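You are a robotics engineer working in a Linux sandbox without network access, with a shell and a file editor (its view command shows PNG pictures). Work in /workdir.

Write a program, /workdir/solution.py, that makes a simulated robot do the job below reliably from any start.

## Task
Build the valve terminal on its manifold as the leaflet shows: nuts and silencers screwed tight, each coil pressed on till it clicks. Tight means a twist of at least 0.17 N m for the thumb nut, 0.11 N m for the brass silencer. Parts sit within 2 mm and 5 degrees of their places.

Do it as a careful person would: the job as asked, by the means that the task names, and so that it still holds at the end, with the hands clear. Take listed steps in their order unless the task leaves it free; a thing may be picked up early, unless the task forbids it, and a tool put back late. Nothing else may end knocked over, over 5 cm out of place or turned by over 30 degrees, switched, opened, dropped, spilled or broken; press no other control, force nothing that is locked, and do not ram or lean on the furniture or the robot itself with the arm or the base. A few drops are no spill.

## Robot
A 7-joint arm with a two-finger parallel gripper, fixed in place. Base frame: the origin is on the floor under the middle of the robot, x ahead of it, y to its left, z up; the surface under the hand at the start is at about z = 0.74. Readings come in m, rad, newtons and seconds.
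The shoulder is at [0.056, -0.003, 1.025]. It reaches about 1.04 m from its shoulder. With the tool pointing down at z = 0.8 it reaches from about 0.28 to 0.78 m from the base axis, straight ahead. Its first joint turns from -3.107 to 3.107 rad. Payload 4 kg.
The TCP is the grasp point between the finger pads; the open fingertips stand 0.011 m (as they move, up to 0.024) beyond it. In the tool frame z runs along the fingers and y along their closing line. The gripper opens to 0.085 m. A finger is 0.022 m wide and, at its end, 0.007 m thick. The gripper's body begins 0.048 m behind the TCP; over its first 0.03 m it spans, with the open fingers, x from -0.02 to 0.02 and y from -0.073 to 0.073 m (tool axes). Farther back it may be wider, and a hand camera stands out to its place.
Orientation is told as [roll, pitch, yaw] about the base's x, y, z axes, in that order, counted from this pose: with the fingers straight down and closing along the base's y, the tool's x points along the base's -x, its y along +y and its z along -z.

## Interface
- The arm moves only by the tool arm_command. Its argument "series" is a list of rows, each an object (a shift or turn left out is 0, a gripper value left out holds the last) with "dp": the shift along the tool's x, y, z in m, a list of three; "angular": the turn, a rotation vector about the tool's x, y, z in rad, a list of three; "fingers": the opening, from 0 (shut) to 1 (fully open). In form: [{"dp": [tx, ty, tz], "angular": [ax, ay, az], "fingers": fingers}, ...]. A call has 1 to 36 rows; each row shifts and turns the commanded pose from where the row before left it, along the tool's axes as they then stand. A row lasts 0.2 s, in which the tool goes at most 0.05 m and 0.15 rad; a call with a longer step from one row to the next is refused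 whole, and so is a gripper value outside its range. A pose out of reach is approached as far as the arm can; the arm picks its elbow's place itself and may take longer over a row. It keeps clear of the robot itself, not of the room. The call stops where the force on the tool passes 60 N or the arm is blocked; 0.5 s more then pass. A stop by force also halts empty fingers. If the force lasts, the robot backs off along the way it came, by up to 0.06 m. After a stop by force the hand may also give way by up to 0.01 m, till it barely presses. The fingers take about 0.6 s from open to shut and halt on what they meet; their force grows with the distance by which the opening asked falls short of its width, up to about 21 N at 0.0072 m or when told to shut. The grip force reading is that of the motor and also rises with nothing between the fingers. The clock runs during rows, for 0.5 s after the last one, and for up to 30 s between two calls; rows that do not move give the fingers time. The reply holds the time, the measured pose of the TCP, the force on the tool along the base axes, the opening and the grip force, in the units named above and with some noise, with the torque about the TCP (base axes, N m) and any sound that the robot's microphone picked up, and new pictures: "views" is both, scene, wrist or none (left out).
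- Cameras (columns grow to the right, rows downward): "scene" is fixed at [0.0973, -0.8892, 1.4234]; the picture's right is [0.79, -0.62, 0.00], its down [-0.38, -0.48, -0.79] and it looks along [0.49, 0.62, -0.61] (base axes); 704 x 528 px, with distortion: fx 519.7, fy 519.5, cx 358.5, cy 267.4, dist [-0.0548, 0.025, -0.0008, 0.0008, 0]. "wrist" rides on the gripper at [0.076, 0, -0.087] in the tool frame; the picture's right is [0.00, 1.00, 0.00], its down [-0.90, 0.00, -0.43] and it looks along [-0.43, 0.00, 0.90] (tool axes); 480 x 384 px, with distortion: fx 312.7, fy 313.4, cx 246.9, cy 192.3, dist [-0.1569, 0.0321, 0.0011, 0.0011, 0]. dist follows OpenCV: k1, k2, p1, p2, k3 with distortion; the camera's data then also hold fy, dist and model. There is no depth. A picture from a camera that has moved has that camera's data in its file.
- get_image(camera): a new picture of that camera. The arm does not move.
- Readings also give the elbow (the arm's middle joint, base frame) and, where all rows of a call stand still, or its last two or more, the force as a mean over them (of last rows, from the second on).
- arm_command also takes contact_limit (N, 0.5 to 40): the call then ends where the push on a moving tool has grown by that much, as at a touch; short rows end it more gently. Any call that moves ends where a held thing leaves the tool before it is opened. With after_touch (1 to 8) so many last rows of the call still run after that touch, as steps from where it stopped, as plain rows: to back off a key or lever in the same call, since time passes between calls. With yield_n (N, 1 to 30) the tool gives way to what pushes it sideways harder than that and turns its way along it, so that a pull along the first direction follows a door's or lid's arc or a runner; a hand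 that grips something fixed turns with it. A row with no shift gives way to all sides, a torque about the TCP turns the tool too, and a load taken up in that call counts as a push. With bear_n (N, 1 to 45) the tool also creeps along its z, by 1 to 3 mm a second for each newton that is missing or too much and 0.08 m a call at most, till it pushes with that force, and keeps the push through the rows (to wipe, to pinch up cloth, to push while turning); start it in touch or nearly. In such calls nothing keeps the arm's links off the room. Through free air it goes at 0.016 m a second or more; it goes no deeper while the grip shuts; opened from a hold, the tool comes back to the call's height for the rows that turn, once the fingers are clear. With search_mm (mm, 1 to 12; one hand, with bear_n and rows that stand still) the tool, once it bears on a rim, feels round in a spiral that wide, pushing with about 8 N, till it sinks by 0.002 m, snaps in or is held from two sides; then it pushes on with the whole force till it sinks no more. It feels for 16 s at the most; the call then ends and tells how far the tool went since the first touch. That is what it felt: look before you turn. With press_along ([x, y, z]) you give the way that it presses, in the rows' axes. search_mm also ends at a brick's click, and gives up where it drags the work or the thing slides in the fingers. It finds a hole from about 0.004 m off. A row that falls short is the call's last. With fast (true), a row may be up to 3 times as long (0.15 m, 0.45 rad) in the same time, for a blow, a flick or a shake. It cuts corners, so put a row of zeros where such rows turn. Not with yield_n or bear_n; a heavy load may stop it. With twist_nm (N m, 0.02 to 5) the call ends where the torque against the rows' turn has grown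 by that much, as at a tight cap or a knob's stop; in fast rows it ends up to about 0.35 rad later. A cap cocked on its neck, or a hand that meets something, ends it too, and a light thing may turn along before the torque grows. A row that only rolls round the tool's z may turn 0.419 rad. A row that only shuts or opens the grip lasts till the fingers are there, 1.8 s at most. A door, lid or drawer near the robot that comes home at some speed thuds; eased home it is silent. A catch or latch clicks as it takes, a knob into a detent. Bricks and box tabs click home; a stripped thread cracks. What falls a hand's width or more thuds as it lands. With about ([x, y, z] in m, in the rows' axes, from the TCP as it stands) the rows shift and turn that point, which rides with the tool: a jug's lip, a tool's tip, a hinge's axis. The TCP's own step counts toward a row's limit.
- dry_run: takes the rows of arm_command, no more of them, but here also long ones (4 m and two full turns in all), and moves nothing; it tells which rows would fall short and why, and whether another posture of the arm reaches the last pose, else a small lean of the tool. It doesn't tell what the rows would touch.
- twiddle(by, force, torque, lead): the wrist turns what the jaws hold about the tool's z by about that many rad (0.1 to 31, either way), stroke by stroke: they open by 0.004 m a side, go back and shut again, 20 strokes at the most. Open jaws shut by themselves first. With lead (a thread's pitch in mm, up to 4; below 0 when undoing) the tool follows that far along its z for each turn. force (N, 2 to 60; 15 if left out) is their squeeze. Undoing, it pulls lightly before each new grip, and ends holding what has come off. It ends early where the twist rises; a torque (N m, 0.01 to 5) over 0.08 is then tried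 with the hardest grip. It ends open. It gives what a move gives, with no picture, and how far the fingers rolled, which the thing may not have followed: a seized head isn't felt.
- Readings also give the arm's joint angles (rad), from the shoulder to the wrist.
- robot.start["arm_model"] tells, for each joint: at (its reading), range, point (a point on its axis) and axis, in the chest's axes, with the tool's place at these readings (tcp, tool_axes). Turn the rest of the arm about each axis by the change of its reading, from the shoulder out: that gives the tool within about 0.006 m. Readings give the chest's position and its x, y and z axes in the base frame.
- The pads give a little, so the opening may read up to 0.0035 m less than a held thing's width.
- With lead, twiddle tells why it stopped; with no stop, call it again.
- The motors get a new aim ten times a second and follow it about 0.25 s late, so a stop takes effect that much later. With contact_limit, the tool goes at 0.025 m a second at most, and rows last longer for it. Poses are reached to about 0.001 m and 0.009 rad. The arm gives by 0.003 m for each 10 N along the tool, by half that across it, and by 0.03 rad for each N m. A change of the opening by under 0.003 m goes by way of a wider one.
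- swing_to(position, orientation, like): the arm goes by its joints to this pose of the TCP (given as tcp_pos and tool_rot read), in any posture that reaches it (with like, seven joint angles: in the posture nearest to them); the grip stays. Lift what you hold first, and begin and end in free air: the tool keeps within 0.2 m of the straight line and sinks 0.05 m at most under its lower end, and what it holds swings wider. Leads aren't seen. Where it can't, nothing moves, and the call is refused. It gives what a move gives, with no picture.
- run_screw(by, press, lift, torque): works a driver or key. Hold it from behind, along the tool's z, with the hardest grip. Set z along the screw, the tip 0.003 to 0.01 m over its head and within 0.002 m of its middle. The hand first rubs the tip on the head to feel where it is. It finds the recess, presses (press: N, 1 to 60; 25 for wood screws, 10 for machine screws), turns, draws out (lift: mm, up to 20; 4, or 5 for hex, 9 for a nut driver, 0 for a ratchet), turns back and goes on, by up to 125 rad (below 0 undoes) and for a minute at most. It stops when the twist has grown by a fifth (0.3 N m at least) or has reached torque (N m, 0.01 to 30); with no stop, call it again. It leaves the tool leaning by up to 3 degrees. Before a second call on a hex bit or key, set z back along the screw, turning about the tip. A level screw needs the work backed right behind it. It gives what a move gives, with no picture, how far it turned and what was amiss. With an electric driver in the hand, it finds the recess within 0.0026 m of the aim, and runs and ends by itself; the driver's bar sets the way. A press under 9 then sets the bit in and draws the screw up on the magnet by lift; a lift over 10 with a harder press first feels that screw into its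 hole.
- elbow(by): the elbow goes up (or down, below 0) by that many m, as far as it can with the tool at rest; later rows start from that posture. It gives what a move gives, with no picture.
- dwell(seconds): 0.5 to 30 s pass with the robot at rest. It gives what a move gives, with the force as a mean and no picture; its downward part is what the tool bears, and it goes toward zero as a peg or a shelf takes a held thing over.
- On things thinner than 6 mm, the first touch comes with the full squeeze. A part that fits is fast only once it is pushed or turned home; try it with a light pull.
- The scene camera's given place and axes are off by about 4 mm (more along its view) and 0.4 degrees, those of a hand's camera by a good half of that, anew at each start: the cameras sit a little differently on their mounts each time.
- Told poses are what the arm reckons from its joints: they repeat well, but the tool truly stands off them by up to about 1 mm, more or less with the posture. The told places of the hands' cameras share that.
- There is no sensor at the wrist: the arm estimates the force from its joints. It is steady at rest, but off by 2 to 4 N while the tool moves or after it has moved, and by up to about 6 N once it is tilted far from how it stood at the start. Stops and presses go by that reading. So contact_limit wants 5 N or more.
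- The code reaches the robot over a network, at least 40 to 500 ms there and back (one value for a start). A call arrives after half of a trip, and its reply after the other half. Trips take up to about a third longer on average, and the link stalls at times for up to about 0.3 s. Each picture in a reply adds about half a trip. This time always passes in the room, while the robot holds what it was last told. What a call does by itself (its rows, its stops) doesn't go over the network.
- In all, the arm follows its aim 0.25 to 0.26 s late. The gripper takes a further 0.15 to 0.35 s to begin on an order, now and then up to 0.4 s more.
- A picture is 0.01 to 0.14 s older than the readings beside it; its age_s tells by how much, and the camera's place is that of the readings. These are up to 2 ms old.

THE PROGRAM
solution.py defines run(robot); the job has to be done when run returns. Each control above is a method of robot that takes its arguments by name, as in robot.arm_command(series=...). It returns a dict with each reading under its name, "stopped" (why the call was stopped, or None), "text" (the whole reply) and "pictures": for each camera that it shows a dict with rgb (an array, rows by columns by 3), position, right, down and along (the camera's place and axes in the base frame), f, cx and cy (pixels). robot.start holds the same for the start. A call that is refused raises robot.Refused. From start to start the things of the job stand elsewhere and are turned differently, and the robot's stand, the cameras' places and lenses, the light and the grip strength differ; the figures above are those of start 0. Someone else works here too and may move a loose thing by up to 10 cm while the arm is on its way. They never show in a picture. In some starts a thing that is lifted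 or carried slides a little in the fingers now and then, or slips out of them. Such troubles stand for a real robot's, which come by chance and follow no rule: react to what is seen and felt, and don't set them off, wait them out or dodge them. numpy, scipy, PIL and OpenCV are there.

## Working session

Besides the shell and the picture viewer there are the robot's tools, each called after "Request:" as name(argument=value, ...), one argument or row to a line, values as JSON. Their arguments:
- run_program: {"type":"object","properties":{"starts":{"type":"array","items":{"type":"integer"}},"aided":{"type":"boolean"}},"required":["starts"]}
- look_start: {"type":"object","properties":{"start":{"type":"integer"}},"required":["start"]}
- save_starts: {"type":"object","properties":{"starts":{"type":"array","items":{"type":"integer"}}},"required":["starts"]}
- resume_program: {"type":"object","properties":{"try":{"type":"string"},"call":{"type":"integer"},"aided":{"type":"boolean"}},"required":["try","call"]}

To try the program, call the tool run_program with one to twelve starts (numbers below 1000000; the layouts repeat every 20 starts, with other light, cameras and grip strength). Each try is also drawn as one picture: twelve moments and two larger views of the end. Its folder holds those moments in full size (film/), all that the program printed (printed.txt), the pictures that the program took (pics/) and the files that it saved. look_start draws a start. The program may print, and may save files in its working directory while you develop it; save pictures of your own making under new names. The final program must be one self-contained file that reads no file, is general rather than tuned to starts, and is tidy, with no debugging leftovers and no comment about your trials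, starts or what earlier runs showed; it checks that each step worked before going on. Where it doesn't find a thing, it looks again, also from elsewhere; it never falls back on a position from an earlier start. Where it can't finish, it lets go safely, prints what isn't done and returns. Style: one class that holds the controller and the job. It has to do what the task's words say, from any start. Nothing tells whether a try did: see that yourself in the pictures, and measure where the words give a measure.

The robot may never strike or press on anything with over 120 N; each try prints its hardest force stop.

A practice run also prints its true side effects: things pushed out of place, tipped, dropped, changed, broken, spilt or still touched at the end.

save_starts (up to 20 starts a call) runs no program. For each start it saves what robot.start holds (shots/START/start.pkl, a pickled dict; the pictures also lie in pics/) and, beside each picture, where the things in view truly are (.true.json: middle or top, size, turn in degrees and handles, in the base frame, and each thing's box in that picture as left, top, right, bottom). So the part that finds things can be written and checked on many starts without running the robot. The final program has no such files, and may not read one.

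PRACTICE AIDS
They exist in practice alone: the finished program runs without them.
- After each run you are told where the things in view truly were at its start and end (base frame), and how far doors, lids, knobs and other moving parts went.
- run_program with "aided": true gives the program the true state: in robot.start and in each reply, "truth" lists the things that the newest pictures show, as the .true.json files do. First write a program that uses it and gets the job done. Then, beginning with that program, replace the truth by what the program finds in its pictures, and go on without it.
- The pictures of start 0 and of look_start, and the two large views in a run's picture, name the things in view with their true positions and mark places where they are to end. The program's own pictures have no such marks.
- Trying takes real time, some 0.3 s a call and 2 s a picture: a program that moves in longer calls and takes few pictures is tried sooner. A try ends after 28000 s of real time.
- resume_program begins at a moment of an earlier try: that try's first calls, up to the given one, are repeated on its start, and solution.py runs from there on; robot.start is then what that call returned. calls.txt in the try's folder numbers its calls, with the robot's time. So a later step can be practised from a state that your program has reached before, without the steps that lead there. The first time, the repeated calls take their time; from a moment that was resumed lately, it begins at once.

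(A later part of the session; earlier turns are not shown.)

```bash
cd /workdir; cat src/3_parts.py
```

```text
    # ------------------------------------------------------------------------ finding parts

    def _prepare(self, view):
        """Adds to a view its colour maps and its field of edges (as doubled angles)."""
        if hasattr(view, "maps"):
            return
        view.smooth = cv2.GaussianBlur((view.rgb / self.white).astype(np.float32), (0, 0), 0.7)
        logs = np.log(view.smooth + 0.06)
        chroma = logs[..., 0] - logs[..., 1] + 1j * (logs[..., 2] - logs[..., 1])
        view.maps = {}
        for colour, (hue, spread) in HUES.items():
            ratio = chroma / hue
            view.maps[colour] = packed(ramp(ratio.real, 0.25, 0.65)
                                       * ramp(np.abs(np.angle(ratio)), spread + 0.08, spread))
        view.maps["dark"] = packed(ramp(view.smooth.max(2), 0.78, 0.36)
                                   * ramp(np.abs(chroma), 0.45, 0.25))
        grey = logs.mean(2)
        filled = cv2.morphologyEx(grey, cv2.MORPH_CLOSE, np.ones((15, 15)))
        view.maps["hole"] = packed(ramp(filled - grey, 0.12, 0.5))
        slopes = [cv2.Sobel(logs, -1, *order, scale=1 / 8) for order in ((1, 0), (0, 1))]
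        field = ((slopes[0] + 1j * slopes[1]) ** 2).sum(2)
        field, strength = np.dstack([field.real, field.imag]), np.abs(field)[..., None]
        view.edges = packed(field / (strength + 0.02 ** 2 + 5 * np.median(strength)))
        view.wide_edges = cv2.GaussianBlur(view.edges, (0, 0), 1.2)
        view.sharp_edges = packed(field / (strength + 0.1 ** 2))
        fine = grey - cv2.GaussianBlur(grey, (0, 0), 1.5)
        field = (cv2.Sobel(fine, -1, 1, 0) + 1j * cv2.Sobel(fine, -1, 0, 1)) ** 2
        field /= cv2.GaussianBlur(np.abs(field), (0, 0), 1.2) + 8 * np.median(np.abs(field)) + 0.003
        view.stripes = packed(cv2.GaussianBlur(np.dstack([field.real, field.imag]), (0, 0), 1.0))
        view.hand = placed(view.tool, finger_solids(view.opening)) if view.on_wrist else []

    def _in_frame(self, view, points, margin=3):
        pixels = self._project(view, points)
        return ((pixels > margin) & (pixels < np.array(view.rgb.shape[1::-1]) - margin)).all(-1)

    def _outline(self, shape, pose, view, others=(), spacing=1.6):
        """The shape's edge points that show in a view, and the colours on their two sides."""
        solids, eye = placed(pose, shape), view.pose[:3, 3]
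        points, ways = edges(solids, eye, spacing)
        own = trace(solids, eye, points)[0] > 1 - 0.4 / norm(pose[:3, 3] - eye)
        points, ways = points[own], ways[own]
        shown = self._in_frame(view, points) & (trace(others, eye, points)[0] > 0.99)
        across = unit(np.cross(ways, points - eye))[shown]
        points = points[shown]
        beside = points + np.array([-0.7, 0.7, -2.0, 2.0])[:, None, None] * across
        palette = np.array([s.colour or "metal" for s in solids] + [""])
        sides = palette[trace(solids, eye, beside.reshape(-1, 3))[1]].reshape(4, -1)
        crowded = (sides[0] == sides[1]) & (sides[2] != sides[3])
        side_on = abs(pose[:3, 2] @ unit(pose[:3, 3] - eye)) < 0.7
        maps = {colour: view.maps[colour] for colour in set(sides[:2].ravel()) & set(view.maps)}
        knurl = solids[0] if side_on and "knurl" in palette else None
        return Record(points=points, across=across, sides=sides[:2], crowded=crowded, maps=maps,
                      share=shown.mean(), knurl=knurl)

    def _knurl_match(self, view, head, moves):
        """How much more a nut, seen from its side, shows lengthwise stripes than its surround."""
        centre, axis = head.pose[:3, 3], head.pose[:3, 2]
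        sideways = unit(np.cross(axis, view.pose[:3, 3] - centre))
        frame = np.array([sideways, np.cross(sideways, axis), axis])
        u, v = unit(np.diff(self._project(view, centre + np.outer((-6, 6), axis)), axis=0)[0])
        total = 0.0
        for weight, radius, across, along in KNURL_PATCHES:
            x, z = (grid.ravel() for grid in np.meshgrid(across, along))
            points = centre + np.c_[x, np.sqrt(np.maximum(radius ** 2 - x * x, 0)), z] @ frame
            stripes = self._sample(view.stripes, self._project(view, points[:, None] + moves))
            total += weight * ramp(stripes @ (v * v - u * u, -2 * u * v), 0.0, 0.5).mean(0)
        return total

    def _match(self, view, outline, moves=None):
        """How well edges and colours bear an outline out, as it is or for each move.

        Gives the mean (0 to 1) and the sum of what each point has over chance.
        """
        pixels = self._project(view, outline.points)
        normals = unit(self._project(view, outline.points + outline.across) - pixels)
        if moves is None:
            field, pixels = view.edges, pixels[:, None]
        else:
            field, pixels = view.wide_edges, self._project(view, outline.points[:, None] + moves)
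        doubled = np.c_[normals[:, 0] ** 2 - normals[:, 1] ** 2, 2 * normals.prod(1)]
        edge_match = np.einsum("nok,nk->o", self._sample(field, pixels), doubled) / len(pixels)
        if outline.knurl:
            grooves = self._knurl_match(view, outline.knurl, [0 * Z] if moves is None else moves)
            match = 0.8 * edge_match + 0.65 * grooves
            return match, len(pixels) * (match - 0.3)
        colour_match, count = 0.0, 0
        for colour, shades in outline.maps.items():
            for side, sign in ((0, -1), (1, 1)):
                inside = outline.sides[side] == colour
                rim = inside & ~np.isin(outline.sides[1 - side], (colour, "hole"))
                for chosen, way in ((inside, 1), (rim, -1)):
                    if chosen.any():
                        beside = pixels[chosen] + way * sign * 1.8 * normals[chosen, None]
                        colour_match += way * self._sample(shades, beside).sum(0)
                count += inside.sum()
        weight = min(count / 24, 0.5)
        return ((1 - weight) * edge_match + weight * colour_match / max(count, 1),
                len(pixels) * (edge_match - 0.3) + colour_match - 0.4 * count)

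    def _edge_offsets(self, view, outline, reach):
        """How far across each outline point the pictured edge lies, and how sure that is."""
        ticks = np.arange(-reach - 1.2, reach + 1.3, 0.3)
        crossings = outline.points[:, None] + ticks[:, None] * outline.across[:, None]
        pixels = self._project(view, crossings)
        shades = self._sample(view.smooth, pixels)
        steps = norm(shades[:, 4:] - shades[:, :-4], axis=2)
        rim = outline.sides[0] != outline.sides[1]
        agreement = np.zeros_like(steps)
        for colour, shades in outline.maps.items():
            sign = 1.0 * (outline.sides[1] == colour) - (outline.sides[0] == colour)
            shade = self._sample(shades, pixels)
            agreement += sign[:, None] * (shade[:, 4:] - shade[:, :-4])
        coloured = rim & np.isin(outline.sides, list(outline.maps)).any(0)
        ticks, rows = ticks[3:-3], np.arange(len(steps))
        left, centre, right = steps[:, :-2], steps[:, 1:-1], steps[:, 2:]
        worth = centre / (centre + 0.08) * (centre >= np.maximum(left, right))
        worth *= np.where(coloured[:, None], 0.3 + 1.2 * ramp(agreement[:, 1:-1], 0, 0.4), 0.8)
        best = (worth * np.exp(-0.5 * (ticks / reach) ** 2)).argmax(1)
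        left, centre, right = left[rows, best], centre[rows, best], right[rows, best]
        offsets = ticks[best] + 0.15 * (right - left) / np.maximum(2 * centre - left - right, 1e-6)
        return offsets, worth[rows, best] ** 2 * ~outline.crowded

    def _fit(self, kind, pose, views, others, slack, reaches, axes=np.eye(3)):
        """Moves a pose till the shape's edges lie on those in the views.

        `slack` says how far the middle may shift along `axes` and the part turn about them.
        """
        centre = apply(pose, MIDDLES[kind])
        stiffness, moved = np.diag(np.array(slack, float) ** -2), np.zeros(6)
        for reach in reaches:
            rows, offsets, weights = [], [], []
            for view in views:
                outline = self._outline(SHAPES[kind], pose, view, others + view.hand)
                if len(outline.points):
                    found, sure = self._edge_offsets(view, outline, reach)
                    rows.append(np.c_[outline.across @ axes,
                                      np.cross(outline.points - centre, outline.across) @ axes])
                    offsets.append(found)
                    weights.append(sure * (250 / norm(centre - view.pose[:3, 3])) ** 2)
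            if not rows:
                break
            rows, offsets, weights = map(np.concatenate, (rows, offsets, weights))
            step = np.zeros(6)
            for width in (reach, 0.5 * reach, 0.35 * reach, 0.35 * reach):
                weighted = rows.T * weights / (1 + ((offsets - rows @ step) / width) ** 2)
                step = np.linalg.solve(weighted @ rows + stiffness,
                                       weighted @ offsets - stiffness @ moved)
            moved += step
            pose = shift(*axes @ step[:3]) @ turn_about(centre, axes @ step[3:]) @ pose
            centre = centre + axes @ step[:3]
        return pose

    def _judge(self, kind, pose, views, others, least=0.3):
        """A part at this pose: its mean match, its summed evidence and how much of it shows."""
        part = Record(kind=kind, pose=pose, match=0.0, merit=0.0, shown=0.0, built=False, tries=0)
        for view in views:
            outline = self._outline(SHAPES[kind], pose, view, others + view.hand)
            if outline.share > least:
                (match,), (merit,) = self._match(view, outline)
                part.merit += merit
                part.match += outline.share * match
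                part.shown += outline.share
        part.match /= max(part.shown, 1e-6)
        return part

    def _views_of(self, point, views):
        """The few nearest views that have a point in their frame and clear of the fingers."""
        views = [v for v in views if self._in_frame(v, point) and norm(point - v.pose[:3, 3]) < 440
                 and trace(v.hand, v.pose[:3, 3], point[None])[1][0] < 0]
        return sorted(views, key=lambda v: norm(point - v.pose[:3, 3])
                      - 80 * self._in_frame(v, point, 30))[:3]

    def _around(self, point, without=None, within=130):
        """The solids that may hide or touch a part at this point."""
        return [s for s in self._obstacles(without)
                if norm(s.pose[:3, 3] - point) < norm(s.half) + within]

    def _measure(self, kind, pose, views, others):
        """Fits a resting part, as square on its support unless a tilt fits better."""
        up, middle, level = pose[2, :3], MIDDLES[kind], None
        reaches = (1.5, 1.0) if kind == "thumb nut" and abs(up[2]) < 0.7 else (4, 2.5, 1.5, 1)
        if is_round(kind) and abs(up[2]) < 0.7:
            square = unit(up * (1, 1, 0))
        else:
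            square = np.eye(3)[np.abs(up).argmax()] * np.sign(up[np.abs(up).argmax()])
        if up @ square > np.cos(0.4):
            level = pose @ turn_about(middle, turn_onto(square, up))
            level = self._fit(kind, level, views, others, (8, 8, 3, 1e-4, 1e-4, 0.3), reaches)
            lowest = apply(level, SKINS[kind])[:, 2].min()
            supports = self.station[2, 3] + np.array([TABLE, BOARD, RESTS.get(kind, BOARD)])
            drop = min(supports - lowest, key=abs)
            if abs(drop) < 4:
                level = self._fit(kind, shift(z=drop) @ level, views, others,
                                  (3, 3, 1e-3, 1e-4, 1e-4, 0.1), (1.5, 1.0))
            level = self._judge(kind, level, views, others)
            if level.match > 0.8 or kind in FLAT_PARTS and level.match > GOOD_MATCH:
                return level
        tilted = self._fit(kind, pose, views, others, (8, 8, 3, 0.15, 0.15, 0.3), reaches + (1,))
        tilted = self._judge(kind, tilted, views, others)
        if level and level.match > tilted.match - 0.03 - 0.04 * is_round(kind):
            return level
        return tilted

    def _cover(self, view, solids):
        """A map that is 0 where the solids show in a view and 1 elsewhere."""
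        free = np.ones(view.rgb.shape[:2], np.float32)
        for s in solids:
            points = skin([s], 15)
            points = points[(points - view.pose[:3, 3]) @ view.pose[:3, 2] > 20]
            if len(points) and self._in_frame(view, points, -40).any():
                hull = cv2.convexHull(np.int32(self._project(view, points).round()))
                cv2.fillConvexPoly(free, hull, 0)
        return cv2.erode(free, np.ones((5, 5)))

    def _unexplained_edges(self, view, fallen):
        """The sharp edges that lie off all known things or, after a fall, off their edges."""
        solids, eye = [s for s in self._obstacles() if s.colour != "ground"], view.pose[:3, 3]
        busy = [s for s in solids if not fallen or s.colour == "mixed" or s.half.min() < 6.5]
        free = self._cover(view, busy + view.hand)
        points = edges([s for s in solids if s.colour != "mixed"], eye, 1.0, 300)[0]
        points = points[self._in_frame(view, points)]
        points = points[trace(solids, eye, points)[0] > 0.99]
        lines = np.ones_like(free)
        lines[tuple(np.int32(self._project(view, points).round()).T[::-1])] = 0
        return unpacked(view.sharp_edges) * (free * cv2.erode(lines, np.ones((5, 5))))[..., None]

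    def _seeds(self, view, kind, fallen=False):
        """Pixels about which the view shows something of this kind that isn't known yet."""
        colours, solids = {s.colour for s in SHAPES[kind][:2]} & {"dark", *HUES}, self._obstacles()
        pixels_per_mm = 0.9 * view.lens[0, 0] / (view.pose[2, 3] - TABLE_HEIGHT)
        if colours:
            colours, gain = ({"yellow"}, 3) if fallen and len(colours) > 1 else (colours, 1)
            size = max(0.3 * SHAPES[kind][0].half[0], 6) * pixels_per_mm
            alike = [s for s in solids if s.colour in {"mixed", *colours}]
            free = self._cover(view, view.hand + alike)
            marks = gain * sum(unpacked(view.maps[colour]) for colour in colours) * free
            heat, least = cv2.GaussianBlur(marks, (0, 0), size), 2.2 * pixels_per_mm / size
        else:
            size, field = 4 * pixels_per_mm, self._unexplained_edges(view, fallen)
            heat = (cv2.GaussianBlur(norm(field, axis=2), (0, 0), size)
                    - 0.85 * norm(cv2.GaussianBlur(field, (0, 0), size), axis=2))
            least = 0.2 if fallen else 0.28
        heat += np.linspace(0, 0.01, heat.size).reshape(heat.shape)
        peaks = cv2.dilate(heat, np.ones((int(2.5 * size + 8) | 1,) * 2))
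        rows, cols = np.nonzero((heat >= peaks) & (heat > least))
        return [(heat[row, col], np.array([col, row])) for row, col in zip(rows, cols)]

    def _on_bench(self, point):
        x, y, _ = apply(inv(self.station), point)
        return -380 < x < 400 and abs(y) < 560 and norm(point[:2]) > 230

    def _filling(self, kind, pose, moves, view):
        """For each move, how much of the part would show in its colours, less how much not."""
        solids, size = placed(pose, SHAPES[kind]), np.ptp(SKINS[kind], axis=0)
        ticks = np.arange(-norm(size) / 2, norm(size) / 2, 3.5)
        grid = np.stack(np.meshgrid(ticks, ticks), -1).reshape(-1, 2)
        points = apply(pose, MIDDLES[kind]) + grid @ view.pose[:3, :2].T
        hits = trace([s for s in solids if s.half[2] > 0.5], view.pose[:3, 3], points)[1]
        total = 0.0
        for index, s in enumerate(s for s in solids if s.half[2] > 0.5):
            if s.colour in view.maps and np.any(hits == index):
                pixels = self._project(view, points[hits == index, None] + moves)
                total += (2 * self._sample(view.maps[s.colour], pixels) - 1).sum(0)
        return total * 3.5 ** 2 / np.sort(size)[1:].prod()

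    def _best_move(self, kind, pose, moves, views, least=0.5, rough=False):
        """The pose after that one of the moves which the views bear out best, and its match.

        For a rough pose the coloured area counts besides the edges.
        """
        total, shown = -norm(moves, axis=1) / 1000, 0.0
        for view in views:
            outline = self._outline(SHAPES[kind], pose, view, view.hand, 2.5)
            if outline.share > least:
                filling = 0.5 * self._filling(kind, pose, moves, view) if rough else 0
                total = total + outline.share * (self._match(view, outline, moves)[0] + filling)
                shown += outline.share
        return shift(*moves[total.argmax()]) @ pose, total.max() / max(shown, 1.6 * least)

    def _home_in(self, kind, pose, views, rough):
        """Tries ever smaller turns of a part that isn't upright, each with its best shift."""
        for angle, span in ((0.2, 6.0), (0.1, 3.0), (0.05, 1.5)):
            ticks = np.linspace(-span, span, 7)
            moves = np.stack(np.meshgrid(ticks, ticks, ticks[1::2]), -1).reshape(-1, 3)
            for axis in range(2 if is_round(kind) else 3):
                turned = [turn_about(apply(pose, MIDDLES[kind]), a * pose[:3, axis]) @ pose
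                          for a in (0, angle, -angle)]
                pose = max((self._best_move(kind, p, moves, views, rough=rough and span > 2)
                            for p in turned), key=lambda trial: trial[1])[0]
        return pose

    def _triangulate(self, kind, pose, view, views, others, fallen):
        """Fits a pose in one view, then slides it along the line of sight to suit all views."""
        pose = self._fit(kind, pose, [view], others, (8, 8, 1, 0.005, 0.005, 0.3), (4, 2))
        sight = view.pose[:3, 3] - apply(pose, MIDDLES[kind])
        heights = np.arange(-36, 37, 1.5) if fallen else np.arange(-9, 24, 1.5)
        ways = [np.outer(heights, sight / sight[2])]
        if not is_round(kind):
            play = 0.6 * SHAPES[kind][0].half[0]
            ways.append(np.outer(np.arange(-play, play, 1.5), pose[:3, 0]))
        for moves in ways:
            pose = self._best_move(kind, pose, moves, views, rough=fallen)[0]
        return pose

    def _identify(self, kind, view, pixel, views, fallen=False):
        """The part of this kind that best explains what shows about a pixel, or None."""
        eye, ground = view.pose[:3, 3], self._at_height(view, pixel, TABLE_HEIGHT)[0]
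        others, rise = self._around(ground), MARKS[kind][2]
        share = trace(others, eye - rise * Z, ground[None] - rise * Z)[0][0]
        middle = eye + min(share, 1.0) * (ground - eye)
        views = self._views_of(middle, views)
        ticks = np.linspace(-1, 1, 13) * (8.5 if is_round(kind) else 16 if fallen else 13)
        grid = np.stack(np.meshgrid(ticks, ticks, [0]), -1).reshape(-1, 3)
        trials = []
        for attitude in rest_attitudes(kind) + (fallen_attitudes(kind) if fallen else []):
            centred = attitude @ shift(*-MARKS[kind])
            height = middle[2] - rise - apply(centred, SKINS[kind])[:, 2].min()
            pose = shift(*self._at_height(view, pixel, height)[0]) @ centred
            pose, match = self._best_move(kind, pose, grid, [view], rough=fallen)
            trials.append((match + 0.1 * (attitude[2, 2] > 0.99), pose))
        trials.sort(key=lambda trial: -trial[0])
        found = []
        for match, pose in trials[:7 if fallen else 4]:
            if match > max(FAIR_MATCH[kind] - 0.14, trials[0][0] - 0.15):
                for _ in range(1 if is_round(kind) else 2):
                    pose = self._triangulate(kind, pose, view, views, others, fallen)
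                if abs(pose[2, 2]) < 0.99 and (fallen or match > trials[0][0] - 0.08):
                    pose = self._home_in(kind, pose, views, fallen)
                found.append(self._measure(kind, pose, views, others))
        if found and max(part.match for part in found) > 0.4:
            best = max(found, key=lambda part: part.merit)
            found += [self._measure(kind, pose, views, others) for pose in look_alikes(best)]
        found = [part for part in found if self._rests(part, others)]
        return max(found, key=self._credit, default=None)

    @staticmethod
    def _credit(part):
        """The evidence for a pose, in which standing upright counts too."""
        return part.merit + 6 * part.shown * (part.pose[2, 2] > 0.99)

    @staticmethod
    def _rests(part, others):
        """Whether a part is borne by something and sunk into nothing but a pin or post."""
        gaps = distance(others, apply(part.pose, SKINS[part.kind]))
        core = distance(others, middle_of(part)[None])[0]
        least_core = -4 if is_round(part.kind) else 1
        return part.shown > 0.5 and -6.5 < gaps.min() < 23 and core > least_core

    def _discover(self, kind, views, fallen=False):
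        """Adds the parts of a kind that the views show and that weren't known."""
        seeds = []
        for view in views:
            for heat, pixel in self._seeds(view, kind, fallen):
                point = self._at_height(view, pixel, TABLE_HEIGHT + 14)[0]
                span = norm(point - view.pose[:3, 3])
                if self._on_bench(point) and span < 420:
                    clear = self._in_frame(view, point, 35) * (pixel[1] < 230)
                    seeds.append(Record(view=view, pixel=pixel, point=point,
                                        rank=heat * (1 + clear) / span))
        seeds.sort(key=lambda seed: -seed.rank)
        known, spots = len(self.parts), 0
        while seeds and not (fallen and spots >= (25 if self._missing(kind) else 8)):
            spots += 1
            group, best = [s for s in seeds if norm(s.point - seeds[0].point) < 16], None
            for seed in group[:3]:
                part = self._identify(kind, seed.view, seed.pixel, views, fallen)
                if part and (not best or part.match > best.match):
                    best = part
                if best and best.match > GOOD_MATCH or not (fallen or best and best.match > 0.35):
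                    break
            seeds = [s for s in seeds if norm(s.point - group[0].point) >= 16]
            if best and best.match > FAIR_MATCH[kind]:
                self.parts.append(best)
                solids = placed(best.pose, SHAPES[kind])
                seeds = [s for s in seeds if distance(solids, np.linspace(
                    s.point, 0.85 * s.point + 0.15 * s.view.pose[:3, 3], 15)).min() > 6]
        if fallen:
            found, self.parts = self.parts[known:], self.parts[:known]
            for part in sorted(found, key=self._credit, reverse=True):
                self.parts += [part] * self._missing(kind)

    def _is_known(self, part):
        return any(other is part for other in self.parts)

    def _forget(self, part):
        self.parts = [other for other in self.parts if other is not part]

    def _loose(self, kind=None):
        return [part for part in self.parts
                if not part.built and part is not self.held and kind in (None, part.kind)]

    def _missing(self, kind):
        return sum(part.kind == kind for part in self.parts) < NEEDED[kind]

    def _recheck(self, part, views):
        """Measures a loose part again if the views show it, and forgets it if it is gone."""
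        middle = middle_of(part)
        views, others = self._views_of(middle, views), self._around(middle, part)
        if self._judge(part.kind, part.pose, views, others).shown < 0.7:
            return
        fresh = self._measure(part.kind, part.pose, views, others)
        if fresh.match < GOOD_MATCH or fresh.pose[2, 2] < 0.9:
            known = self.parts
            self._forget(part)
            pixel = self._project(views[0], apply(part.pose, MARKS[part.kind]))
            fallen = fresh.pose[2, 2] < 0.9 or fresh.match < 0.6 and part.tries > 0.5
            other = self._identify(part.kind, views[0], pixel, views, fallen)
            self.parts = known
            if other and self._credit(other) > self._credit(fresh) + 5:
                fresh = other
        if fresh.match < FAIR_MATCH[part.kind] - 0.05:
            self._forget(part)
        elif fresh.shown > 1.3 or fresh.pose[2, 2] > 0.9999 or norm(middle_of(fresh) - middle) > 4:
            part.pose, part.match = fresh.pose, fresh.match

    def _observe(self, views, about=None):
        """Brings the map of loose parts up to date, everywhere in the views or about a point."""
        for part in self._loose():
            if about is None or norm(middle_of(part) - about) < 125:
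                self._recheck(part, views)
        for kind in NEEDED:
            if self._missing(kind):
                self._discover(kind, views)

    def _locate_leaflet(self, views):
        """Slides and turns the leaflet's outline to where the views show most of it."""
        def pose_at(x, y, yaw):
            turned = turn_about(LEAFLET_POSE[:3, 3], yaw * Z) @ LEAFLET_POSE
            return self.station @ shift(x, y) @ turned

        sheet = np.concatenate([np.linspace((0, -207.5, 0), (0, 207.5, 0), 60)] + [
            np.linspace((0, y, 5), (0, y, 295), 60) for y in (-207.5, 207.5)])
        ways = np.repeat([Y, Z, Z], 60, axis=0)

        def support(place):
            pose, total = pose_at(*place), 0.0
            points = apply(pose, sheet)
            for view in views:
                pixels = self._project(view, points)
                along = unit(self._project(view, points + ways @ pose[:3, :3].T) - pixels)
                doubled = np.c_[along[:, 1] ** 2 - along[:, 0] ** 2, -2 * along.prod(1)]
                agreement = (self._sample(view.wide_edges, pixels) * doubled).sum(1)
                total += agreement[self._in_frame(view, points)].sum()
            return total

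        y = 0.0
        for _ in range(2):
            x, y, yaw = max(product(np.arange(-30, 31, 2.5), [y], np.arange(-0.09, 0.091, 0.015)),
                            key=support)
            x, y, yaw = max(product([x], np.arange(-120, 121, 2.0), [yaw]), key=support)
        self.fixtures["leaflet"] = placed(pose_at(x, y, yaw), LEAFLET)

    def _take_stock(self, views):
        """Maps the fixtures and the loose parts from the first round of views."""
        scene = self._view(self.robot.start["pictures"]["scene"], on_wrist=False)
        self._prepare(scene)
        self._locate_leaflet(views + [scene])
        self._discover("seal plate", views)
        seals = [p.pose for p in self.parts if p.pose[2, 3] > TABLE_HEIGHT + 12]
        if len(seals) > 1:
            seals.sort(key=lambda pose: pose[:3, 3] @ self.station[:3, 1])
            row = seals[-1][:3, 3] - seals[0][:3, 3]
            rack = shift(*(seals[0][:3, 3] + row / 2)) @ turn(np.arctan2(-row[0], row[1]) * Z)
            self.fixtures["rack"] = placed(rack, RACK)
        self._discover("clamp bar", views)
        for bar in (p.pose for p in self.parts if p.kind == "clamp bar"):
            x, y, _ = bar[:3, 0] * np.sign(bar[:3, 0] @ self.station[:3, 0])
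            board = shift(*bar[:2, 3], TABLE_HEIGHT + 18) @ turn(np.arctan2(y, x) * Z)
            self.fixtures["board"] = placed(board, FITTINGS_BOARD)
        for kind in list(NEEDED)[2:]:
            self._discover(kind, views)
```

```bash
cd /workdir; cat src/4_hand.py
```

```text
    # ------------------------------------------------------------------------ handling parts

    def _crowding(self, tool, width, opening, solids):
        """The cost of having the hand at a pose: the less room the more, endless without any."""
        if tool[2, 2] > -0.35 or not all(map(self._reaches, (tool, tool @ shift(z=-HOVER)))):
            return np.inf
        body = distance(solids, apply(tool, BODY_POINTS), 30.0).min()
        if body < 7:
            return np.inf
        shut = distance(solids, apply(tool, finger_points(width, 4)), 10.0).min()
        wide = finger_points(opening, 4) - np.array([0, 9, 28])[:, None, None] * Z
        gaps = distance(solids, apply(tool, wide), 10.0).min(1)
        if min(shut, gaps[0]) < -0.3 or gaps[1:].min() < 0.8:
            return np.inf
        wrist = self._wrist(tool)
        return (ramp(body, 22, 7) + (ramp(gaps, 8, 0) ** 2) @ (1.0, 1.5, 1.0) + ramp(shut, 3, 0)
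                + 0.8 * ramp(wrist.span, 700, REACH) + ramp(wrist.swivel, 0.8, 1.8)
                + ramp(wrist.bend, 0.5, 0.28) + 0.08 * abs(wrist.roll)
                + ramp(abs(wrist.roll), 2.4, 2.85) + 4 * ramp(abs(wrist.roll), 2.8, 2.97))

    def _approach(self, part, start, grip, solids):
        """The cheapest way to get a grip on a part that rests at `start`, or None."""
        body, best = placed(start, SHAPES[part.kind]), None
        poses = [start] if grip.rough else twins(part.kind, start)
        for (margin, skew, price), twin in product(APPROACHES, poses):
            if best and price >= best.cost or skew and (grip.rough or grip.width > 30):
                break
            twin = turn_about(apply(twin, grip.anchor), skew * Z) @ twin
            tool, opening = twin @ grip.pose, min(grip.width + margin, round(FULLY_OPEN))
            cost = price + self._crowding(tool, grip.width, opening, solids) + sum(
                2 * ramp(norm(tool[:3] - failed[:3], axis=0) @ (20, 20, 20, 1), 30, 0)
                for failed in self.failed_grips)
            if cost < (best.cost if best else np.inf) and (not skew or (
                    distance(body, apply(tool, finger_points(opening, 4))).min() > 2.5
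                    and distance(solids, apply(twin, SKINS[part.kind])).min() > -1)):
                best = Record(cost=cost, twin=inv(start) @ twin, opening=opening)
        return best

    def _planner(self, part, start, grips=None):
        """Gives a function that plans the cheapest grip from `start` to one of some goals."""
        here, approaches = self._around(start[:3, 3], part, 280), {}
        grips = sorted(GRIPS[part.kind] if grips is None else grips, key=lambda grip: grip.cost)

        def plan(goals, final=False):
            there, best = self._around(goals[0][:3, 3], part, 280), None
            for index, grip in enumerate(grips):
                if best and grip.cost >= best.cost or final and not grip.final:
                    continue
                if index not in approaches:
                    approaches[index] = self._approach(part, start, grip, here)
                approach = approaches[index]
                if not approach or best and grip.cost + approach.cost >= best.cost:
                    continue
                opened = grip.width + RELEASE
                arrivals = [self._crowding(goal @ grip.pose, grip.width, opened, there)
                            for goal in goals]
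                cost = grip.cost + approach.cost + min(arrivals)
                if cost < (best.cost if best else np.inf):
                    best = Record(cost=cost, grip=grip, goal=goals[int(np.argmin(arrivals))],
                                  twin=approach.twin, opening=approach.opening)
            return best

        return plan

    def _study(self, part):
        """Looks closely at a loose part, from two sides unless it plainly stands upright."""
        middle, views = middle_of(part), []
        for _ in range(2):
            view = self._look(middle, 280 if part.kind == "clamp bar" else 205, unlike=views)
            views += [view] if view else []
            if views and part.pose[2, 2] > 0.9999 and part.tries < 1 and self._stays(part, views):
                break
        self._observe(views, middle)
        return views

    def _stays(self, part, views):
        """Whether the views show a part well and where it is thought to be."""
        middle = middle_of(part)
        fresh = self._measure(part.kind, part.pose, views, self._around(middle, part))
        return (fresh.shown > (0.3 if part.kind == "clamp bar" else 0.5)
                and fresh.match > max(0.8 * part.match - 0.05, 0.45)
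                and norm(middle_of(fresh) - middle) < 3.5)

    def _last_look(self, part, views):
        """Measures a part once more from just above it; False if it seems to have been moved.

        A part that has been found anew at the same place is taken to be hidden from here.
        """
        middle, view = middle_of(part), self._snap()
        if self._stays(part, [view]):
            others = self._around(middle, part)
            part.pose = self._measure(part.kind, part.pose, views + [view], others).pose
        elif all(norm(middle - place) > 4 for place in self.unseen_places):
            self.unseen_places.append(middle)
            self._observe([view], middle)
            return False
        return True

    def _pick(self, part, plan, views):
        """Grips and lifts a part as planned; False if it has moved or isn't in the fingers."""
        grip = plan.twin @ plan.grip.pose
        if not self._travel(part.pose @ grip @ shift(z=-HOVER), plan.opening):
            self.failed_grips.append(part.pose @ grip)
            return False
        if not self._last_look(part, views):
            return False
        tool = part.pose @ grip
        self._slide(tool @ shift(z=-HOVER + 5))
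        self._slide(tool @ shift(z=1.5 * (part.kind == "seal plate")), 4.0, contact_limit=8)
        offset = (inv(tool) @ self.tool)[:3, 3]
        if offset[2] > (-1.5 if part.kind in FLAT_PARTS else -3.0):
            self._grip(0)
            narrowest = 1.5 if plan.grip.rough else plan.grip.width - 4.5
            if narrowest < self.opening < plan.grip.width + 2.5:
                offset = (inv(tool) @ self.tool)[:3, 3]
                self.held, part.width, part.anchor = part, self.opening, plan.grip.anchor
                part.grip = shift(-offset[0], 0, -offset[2]) @ inv(plan.grip.pose)
                self._slide(shift(z=28) @ self.aim, 8.0)
                return self._still_held()
            self._grip(plan.opening)
        self.failed_grips.append(tool)
        self._slide(self.aim @ shift(z=-HOVER), 15.0)
        self._observe([self._snap()], middle_of(part))
        return False

    def _still_held(self):
        """Whether a part is in the fingers; one that fell is looked for below."""
        part = self.held
        if part and self.reply["stopped"]:
            self._note(self.robot.dwell(seconds=1.0))
        if part and abs(self.opening - part.width) > min(4, part.width / 2):
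            self.held = None
            part.pose = moved_to(part.pose, np.r_[self.tool[:2, 3], TABLE_HEIGHT])
            self._slide(shift(z=30) @ self.aim)
            self._lose(part)
        return self.held is not None

    def _lose(self, part):
        """Forgets where a part was thought to be, and looks for it about that place."""
        self._forget(part)
        self._search_near(part.kind, middle_of(part))

    def _measure_in_hand(self):
        """Finds how the held part sits in the fingers now."""
        part, view = self.held, self._snap()
        axes, expected = self.tool[:3, :3], self.tool @ part.grip
        anchor = apply(expected, part.anchor)
        downwards = unit(axes @ (axes[2] * (-1, 0, -1)))
        moves = np.array([across * axes[:, 0] + along * downwards
                          for across in (0, -0.8, 0.8) for along in np.arange(-5, 15, 0.8)])

        def slid(*pitches):
            poses = [turn_about(anchor, pitch * axes[:, 1]) @ expected for pitch in pitches]
            trials = [self._best_move(part.kind, pose, moves, [view], 0.2) for pose in poses]
            return max(trials, key=lambda trial: trial[1])[0]

        found, tipped = [], slid(-0.08, 0.08, -0.17, 0.17, -0.3, 0.3)
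        for pose, handicap in ((expected, 0.0), (slid(0), 0.05),
                               (tipped, 0.12 if is_round(part.kind) else 0.07)):
            pose = self._fit(part.kind, pose, [view], [], (1.5, 0.1, 0.3, 1e-3, 0.01, 3e-3),
                             (2.0, 1.5, 1.0, 1.0), axes)
            found.append((self._judge(part.kind, pose, [view], [], 0.1), handicap))
        best, _ = max(found, key=lambda trial: trial[0].match - trial[1])
        if best.match > 0.4:
            part.grip = inv(self.tool) @ best.pose

    def _carry(self, goal):
        """Brings the held part to a pose and measures it there; False if it doesn't get there."""
        arrived = self._travel(goal @ inv(self.held.grip))
        if self._still_held() and arrived:
            self._measure_in_hand()
        return self._still_held() and arrived

    def _height_over(self, goal):
        part = self.held
        return apply(self.tool @ part.grip, part.anchor)[2] - apply(goal, part.anchor)[2]

    def _lower(self, goal, clear, limit=8):
        """Lowers the held part from `clear` above a pose till it touches.

        Tells the height that is left, which is endless if the part has fallen.
        """
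        tool = goal @ inv(self.held.grip)
        self._settle(shift(z=clear) @ tool)
        for depth in (3, 7, 11):
            if not (self._still_held()
                    and self._slide(shift(z=-depth) @ tool, 2.5, contact_limit=limit)
                    and self._height_over(goal) < 1.2 - depth):
                break
        return self._height_over(goal) if self._still_held() else np.inf

    def _let_go(self, pose=None):
        """Opens the fingers a little and draws them off the held part."""
        part, self.held = self.held, None
        part.pose = self.tool @ part.grip if pose is None else pose
        self._grip(part.width + RELEASE)
        self._slide(self.aim @ shift(z=-HOVER), 12.0)
        return part

    def _free_spots(self, part):
        """A few spots on the bench's front where a part can be set down, the best first."""
        solids = [s for s in self._obstacles(part) if s is not self.fixtures["table"][0]]
        spots = apply(self.station, [(x, y, TABLE) for x in range(-230, -100, 20)
                                     for y in range(-360, 361, 20)])
        here = self.tool[:3, 3] if part is self.held else middle_of(part)
        room = distance(solids, spots + 6 * Z, 75 + SHAPES[part.kind][0].half[0])
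        awkward = np.abs(norm(spots[:, :2], axis=1) - 500)
        worth = room - norm(spots - here, axis=1) / 14 - awkward / 4
        chosen = []
        for k in np.argsort(-worth):
            if room[k] > 40 and all(norm(spots[k] - spot) > 110 for spot in chosen):
                chosen.append(spots[k])
        return chosen[:3] or [spots[room.argmax()]]

    def _stands(self, part, spot, attitude=np.eye(4), yaws=np.arange(12) * PI / 6):
        """The freest poses of a part that rests on a spot; the yaws count from facing the robot."""
        centred = moved_to(attitude, 0) @ shift(*-MIDDLES[part.kind])
        foot = spot - apply(centred, SKINS[part.kind])[:, 2].min() * Z
        poses = [shift(*foot) @ turn((np.arctan2(-spot[1], -spot[0]) + yaw) * Z) @ centred
                 for yaw in yaws]
        solids = [s for s in self._around(spot, part, 150) if s.colour != "ground"]
        room = [distance(solids, apply(pose, SKINS[part.kind]), 12.0).min() for pose in poses]
        return [pose for pose, free in zip(poses, room) if free >= max(room) - 2]

    def _plan_restand(self, part):
        """A plan that takes a part to a free spot, or None.

        There it stands upright, or lies so that it can be stood up next, or lies as it did.
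        """
        kind, spots, plan_to = part.kind, self._free_spots(part), self._planner(part, part.pose)
        for spot in spots:
            plan = plan_to(self._stands(part, spot))
            if plan:
                return plan
        if kind not in FLAT_PARTS and part.pose[2, 2] < 0.7:
            on_side = turn(PI / 2 * Y) @ turn((not is_round(kind)) * PI / 2 * Z)
            for spot in spots:
                for halfway in self._stands(part, spot, on_side, SIDEWAYS):
                    plan = plan_to([halfway, halfway @ turn(PI * Z)])
                    if plan and self._planner(part, halfway)(self._stands(part, spot)):
                        return plan
        x, y, _ = part.pose[:3, 2 * is_round(kind)]
        righting = 0.4 * (kind in FLAT_PARTS) * turn_onto(part.pose[:3, 2], Z)
        attitude = turn(-np.arctan2(y, x) * Z) @ turn(righting) @ part.pose
        goals = self._stands(part, spots[0], attitude, SIDEWAYS)
        return plan_to(goals) or self._planner(part, part.pose, rough_grips(kind, part.pose))(goals)

    def _put_down(self, goal):
        if self._carry(shift(z=25) @ goal):
            self._lower(goal, 20, 6)
            if self.held:
                self._let_go()

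    def _set_aside(self):
        """Puts the held part down on a free spot: upright if its grip allows, else as it comes."""
        part, solids = self.held, self._obstacles()
        width, spots = round(part.width), self._free_spots(part)
        options = [(self._crowding(goal @ inv(part.grip), width, width + RELEASE, solids), goal)
                   for spot in spots for goal in self._stands(part, spot)]
        cost, goal = min(options, key=lambda option: option[0])
        if cost < np.inf:
            self._put_down(goal)
        if self.held:
            x, y, z = spots[0]
            self._travel(shift(x, y, z + 90) @ turn(np.arctan2(-y, -x) * Z) @ DOWN)
            self._slide(shift(z=-80) @ self.aim, 4.0, contact_limit=6)
        if self._still_held():
            self._lose(self._let_go())

    def _restand(self, part, views):
        """Moves a part to a free spot, upright or nearer to it; False if it can't be gripped."""
        plan = self._plan_restand(part)
        if plan and self._pick(part, plan, views):
            self._put_down(plan.goal)
        if self.held:
            self._set_aside()
        return plan is not None

    def _make_room(self, part):
        """Moves away the nearest loose part that can be moved."""
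        middle = middle_of(part)
        for other in sorted(self._loose(), key=lambda other: norm(middle_of(other) - middle)):
            if other is not part and norm(middle_of(other) - middle) < 110:
                views = self._study(other)
                if self._is_known(other) and self._restand(other, views):
                    return

    def _survey(self, dx=0.0, dy=0.0, span=310):
        views = [self._look(apply(self.station, (x + dx, y + dy, TABLE)), span) for x, y in SURVEY]
        return [view for view in views if view]

    def _search_near(self, kind, point):
        """Looks from several sides for a part that has gone missing about a point."""
        known, views = list(self.parts), []
        for span in (270, 270, 340, 220):
            if self._missing(kind):
                view = self._look(point, span, unlike=views)
                views += [view] if view else []
                self._discover(kind, views, fallen=len(views) > 1)
                if len(views) == 1:
                    found = self.parts[len(known):]
                    self.parts = known + [part for part in found if part.match > GOOD_MATCH]

    def _search_bench(self, kind):
        """Looks for a part over the whole bench, from new places each time."""
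        for dx, dy, span in ((0, 0, 310), (70, 90, 280), (-60, -80, 280), (110, -60, 250)):
            views = self._survey(dx, dy, span)
            self._observe(views)
            self._discover(kind, views, fallen=True)
            if self._loose(kind):
                return
        raise RuntimeError(f"no {kind} was found")

    def _choose(self, kind, seat):
        """The loose part to take next: one on the manifold first, else a plain and near one."""
        def cost(part):
            x, y, _ = apply(inv(self.station), middle_of(part))
            on_manifold = abs(x) < 65 and abs(y) < 185
            return (part.tries + 3 * ramp(part.match, GOOD_MATCH, 0.5) - part.pose[2, 2]
                    + norm(middle_of(part) - seat[:3, 3]) / 1000 - 5 * on_manifold)

        if not self._loose(kind):
            self._search_bench(kind)
        return min(self._loose(kind), key=cost)

    def _fetch(self, kind, seat):
        """Takes a part of this kind in a grip fit for the seat; gives the pose that it goes to."""
        for _ in range(14):
            part = self._choose(kind, seat)
            part.tries += 0.4
            views = self._study(part)
            if self._is_known(part):
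                plan = self._planner(part, part.pose)(twins(kind, seat), final=True)
                if plan and self._pick(part, plan, views):
                    return plan.goal
                if not plan and not self._restand(part, views):
                    part.tries += 1
                    self._make_room(part)
            if not self._is_known(part):
                self._search_near(kind, middle_of(part))
        raise RuntimeError(f"no {kind} could be picked up")
```

```bash
cd /workdir; cat src/5_job.py
```

```text
    # ------------------------------------------------------------------------ fitting parts

    def _feel_for(self, seat):
        """Lowers the held part onto its seat, and tries close around where it meets a rim."""
        meets, rests = LEAD_IN[self.held.kind]
        clear = meets - rests + 3
        for probe in PROBES:
            height = self._lower(shift(*probe + rests * Z) @ seat, clear)
            if height < 2.2 or not self.held:
                break
            clear = height + 2.5
        return height < 2.2

    def _feed(self, seat, fasten):
        """Feeds the held part onto its pins, stud or port; False if it doesn't go on."""
        above = shift(z=LEAD_IN[self.held.kind][0] + 14) @ seat
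        for _ in range(2):
            self.clicked = False
            if not self._carry(above):
                return False
            if self._feel_for(seat) and (not fasten or fasten()):
                return True
            if self._still_held():
                self._slide(shift(z=-self._height_over(above)) @ self.aim, 6.0)
            if not self._still_held():
                return False
        return False

    def _is_seated(self, part):
        """Whether pictures show a part where it was set."""
        middle, views = middle_of(part), [self._snap()]
        others = self._around(middle, part)
        for attempt in range(2):
            pose = self._fit(part.kind, part.pose, views, others, (2, 2, 0.3, 0.005, 0.005, 0.05),
                             (2.5, 1.5, 1))
            found = self._judge(part.kind, pose, views, others)
            if found.match > 0.45 and norm(middle_of(found) - middle) < 2.5:
                return True
            if attempt == 0:
                view = self._look(middle, 205, unlike=views)
                views += [view] if view else []
        return False

    def _place(self, kind, seat, fasten=None):
        """Brings a part of this kind onto a seat, made fast by `fasten`; it is still held."""
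        for _ in range(7):
            goal = self._fetch(kind, seat)
            if self._feed(goal, fasten):
                return goal
            if self.held:
                self._set_aside()
                self._search_near(kind, seat[:3, 3])
        raise RuntimeError(f"no {kind} would go onto its seat")

    def _lay(self, kind, seat):
        """Lays a part that only rests on its pins or studs."""
        for _ in range(4):
            part = self._let_go(self._place(kind, seat))
            if self._is_seated(part):
                part.built = True
                return
            self._lose(part)
        raise RuntimeError(f"the {kind} doesn't stay on its seat")

    def _holds_fast(self):
        """Whether the held part resists a light pull."""
        rest, push = self.tool[2, 3], max(self.reply["contact_force"][2], 0)
        self._slide(shift(z=2.5 + GIVE * push) @ self.aim, 1.0)
        rise = self.tool[2, 3] - rest
        self._slide(shift(z=-2.5) @ self.aim, 1.0)
        return rise < 1.0

    def _press_home(self):
        """Presses the held coil on till it clicks."""
        for limit in (8, 11, 14):
            if not self.clicked:
                self._slide(shift(z=-5) @ self.aim, 1.0, contact_limit=limit)
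        return self.clicked or self._holds_fast()

    def _press_on(self, seat):
        coil = self._let_go(self._place("solenoid coil", seat, self._press_home))
        coil.built = True
        self._confirm(coil)

    def _start_thread(self):
        """Turns the held part till it has caught its thread, and notes how far it has to go."""
        part, start = self.held, self.tool[2, 3]
        for _ in range(2):
            self._roll(self._wrist(self.aim).roll + STROKE / 2, PITCH)
            if self._holds_fast():
                part.to_go = LEAD_IN[part.kind][1] - (start - self.tool[2, 3])
                return True
            self._roll(-STROKE)
        return False

    def _turning_pose(self, part, yaw):
        thread = THREADS[part.kind]
        return moved_to(turn(yaw * Z) @ DOWN,
                        part.pose[:3, 3] + (thread.tips + fingertip(thread.width)) * Z)

    def _regrip(self, part, stroke):
        """Opens, winds the wrist back for a stroke and takes a threaded part again."""
        width = THREADS[part.kind].width
        self._grip(width + 6)
        self._roll(self._wrist(self.aim).roll - stroke / 2)
        self._slide(self._turning_pose(part, self._lean_and_yaw(self.aim)[1]))
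        self._grip(0)
        if abs(self.opening - width) > 3:
            raise RuntimeError(f"the {part.kind} isn't on its thread any more")

    def _screw_on(self, kind, seat):
        """Screws a part on till it is just clear of its seat."""
        goal = self._place(kind, seat, self._start_thread)
        part = self.held
        part.pose, part.built = goal, True
        angle = 2 * PI * (part.to_go - 0.5) / PITCH
        strokes = int(angle / STROKE) + 1
        for _ in range(strokes):
            self._regrip(part, angle / strokes)
            self._roll(angle / strokes, PITCH)
        return self._let_go(goal)

    def _tighten(self, part, strokes=2):
        """Turns a part with the hardest grip till the fingers slip, and measures its twist."""
        thread = THREADS[part.kind]
        tool = self._turning_pose(part, np.arctan2(part.pose[1, 3], part.pose[0, 3]) + PI)
        if not self._travel(tool @ shift(z=-HOVER), thread.width + 8):
            raise RuntimeError(f"the arm doesn't get to the {part.kind}")
        self._settle(tool @ shift(z=-HOVER + 10))
        self._slide(tool, 4.0, contact_limit=8)
        for _ in range(4):
            for _ in range(strokes):
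                self._regrip(part, STROKE)
                self._roll(STROKE, PITCH / 2, 0.2)
            self._regrip(part, 2.0)
            reply = self.robot.twiddle(by=1.0, force=60, torque=1.1 * thread.twist, lead=PITCH)
            self._note(reply)
            self.aim = self.tool.copy()
            if "rose to the torque" in reply["text"]:
                break
            strokes = 1
        else:
            self.doubts.append(f"a {part.kind} slips in the fingers before it bears its twist")
        self._grip(thread.width + RELEASE)
        self._slide(self.aim @ shift(z=-HOVER), 12.0)
        self._confirm(part)

    def _confirm(self, part):
        if not self._is_seated(part):
            self.doubts.append(f"a {part.kind} is fast, but doesn't show squarely on its seat")

    # ------------------------------------------------------------------------ the job

    def _seat(self, x, y, z, yaw=0.0):
        return self.station @ shift(x, y, z) @ turn(yaw * Z)

    def _find_things(self):
        self._take_stock(self._find_station() + self._survey())

    def _lay_seals(self):
        for y in PLACES:
            self._lay("seal plate", self._seat(0, y, 0))

    def _lay_valves(self):
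        for y, kind in zip(PLACES, VALVE_ORDER):
            self._lay(kind, self._seat(0, y, 4))

    def _lay_bar(self):
        self._lay("clamp bar", self._seat(-10, 0, 30, PI / 2))

    def _screw_nuts(self):
        """Both nuts are run down before either is tightened, as one alone would tip the bar."""
        first, second = (self._screw_on("thumb nut", self._seat(x, y, 38)) for x, y in STUDS)
        self._tighten(second)
        self._tighten(first)
        self._tighten(second, strokes=1)

    def _press_coils(self):
        for y, kind in zip(PLACES, VALVE_ORDER):
            if "valve" in kind:
                self._press_on(self._seat(19, y, 30))

    def _screw_silencers(self):
        for x, y in PORTS:
            self._tighten(self._screw_on("brass silencer", self._seat(x, y, -7)))

    def _withdraw(self):
        """Sets down what the hand holds, and takes the hand up and away from the work."""
        if self.held and not self.held.built:
            self._set_aside()
        if self.held:
            self._let_go()
        self._go_home()

    def work(self):
        steps = [("finding the manifold and the parts", self._find_things),
                 ("the seal plates", self._lay_seals),
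                 ("the valves and the blanking block", self._lay_valves),
                 ("the clamp bar", self._lay_bar),
                 ("the thumb nuts", self._screw_nuts),
                 ("the solenoid coils", self._press_coils),
                 ("the brass silencers", self._screw_silencers)]
        try:
            while steps:
                steps[0][1]()
                del steps[0]
        except (RuntimeError, self.robot.Refused) as trouble:
            print(f"Stopped: {trouble}. Not done: {', '.join(name for name, _ in steps)}.")
        try:
            self._withdraw()
        except self.robot.Refused as trouble:
            print(f"The hand couldn't be taken clear: {trouble}")
        for doubt in self.doubts:
            print(f"Not confirmed: {doubt}.")
        if not steps and not self.doubts:
            print("The valve terminal is built.")


def run(robot):
    ValveTerminalJob(robot).work()
```

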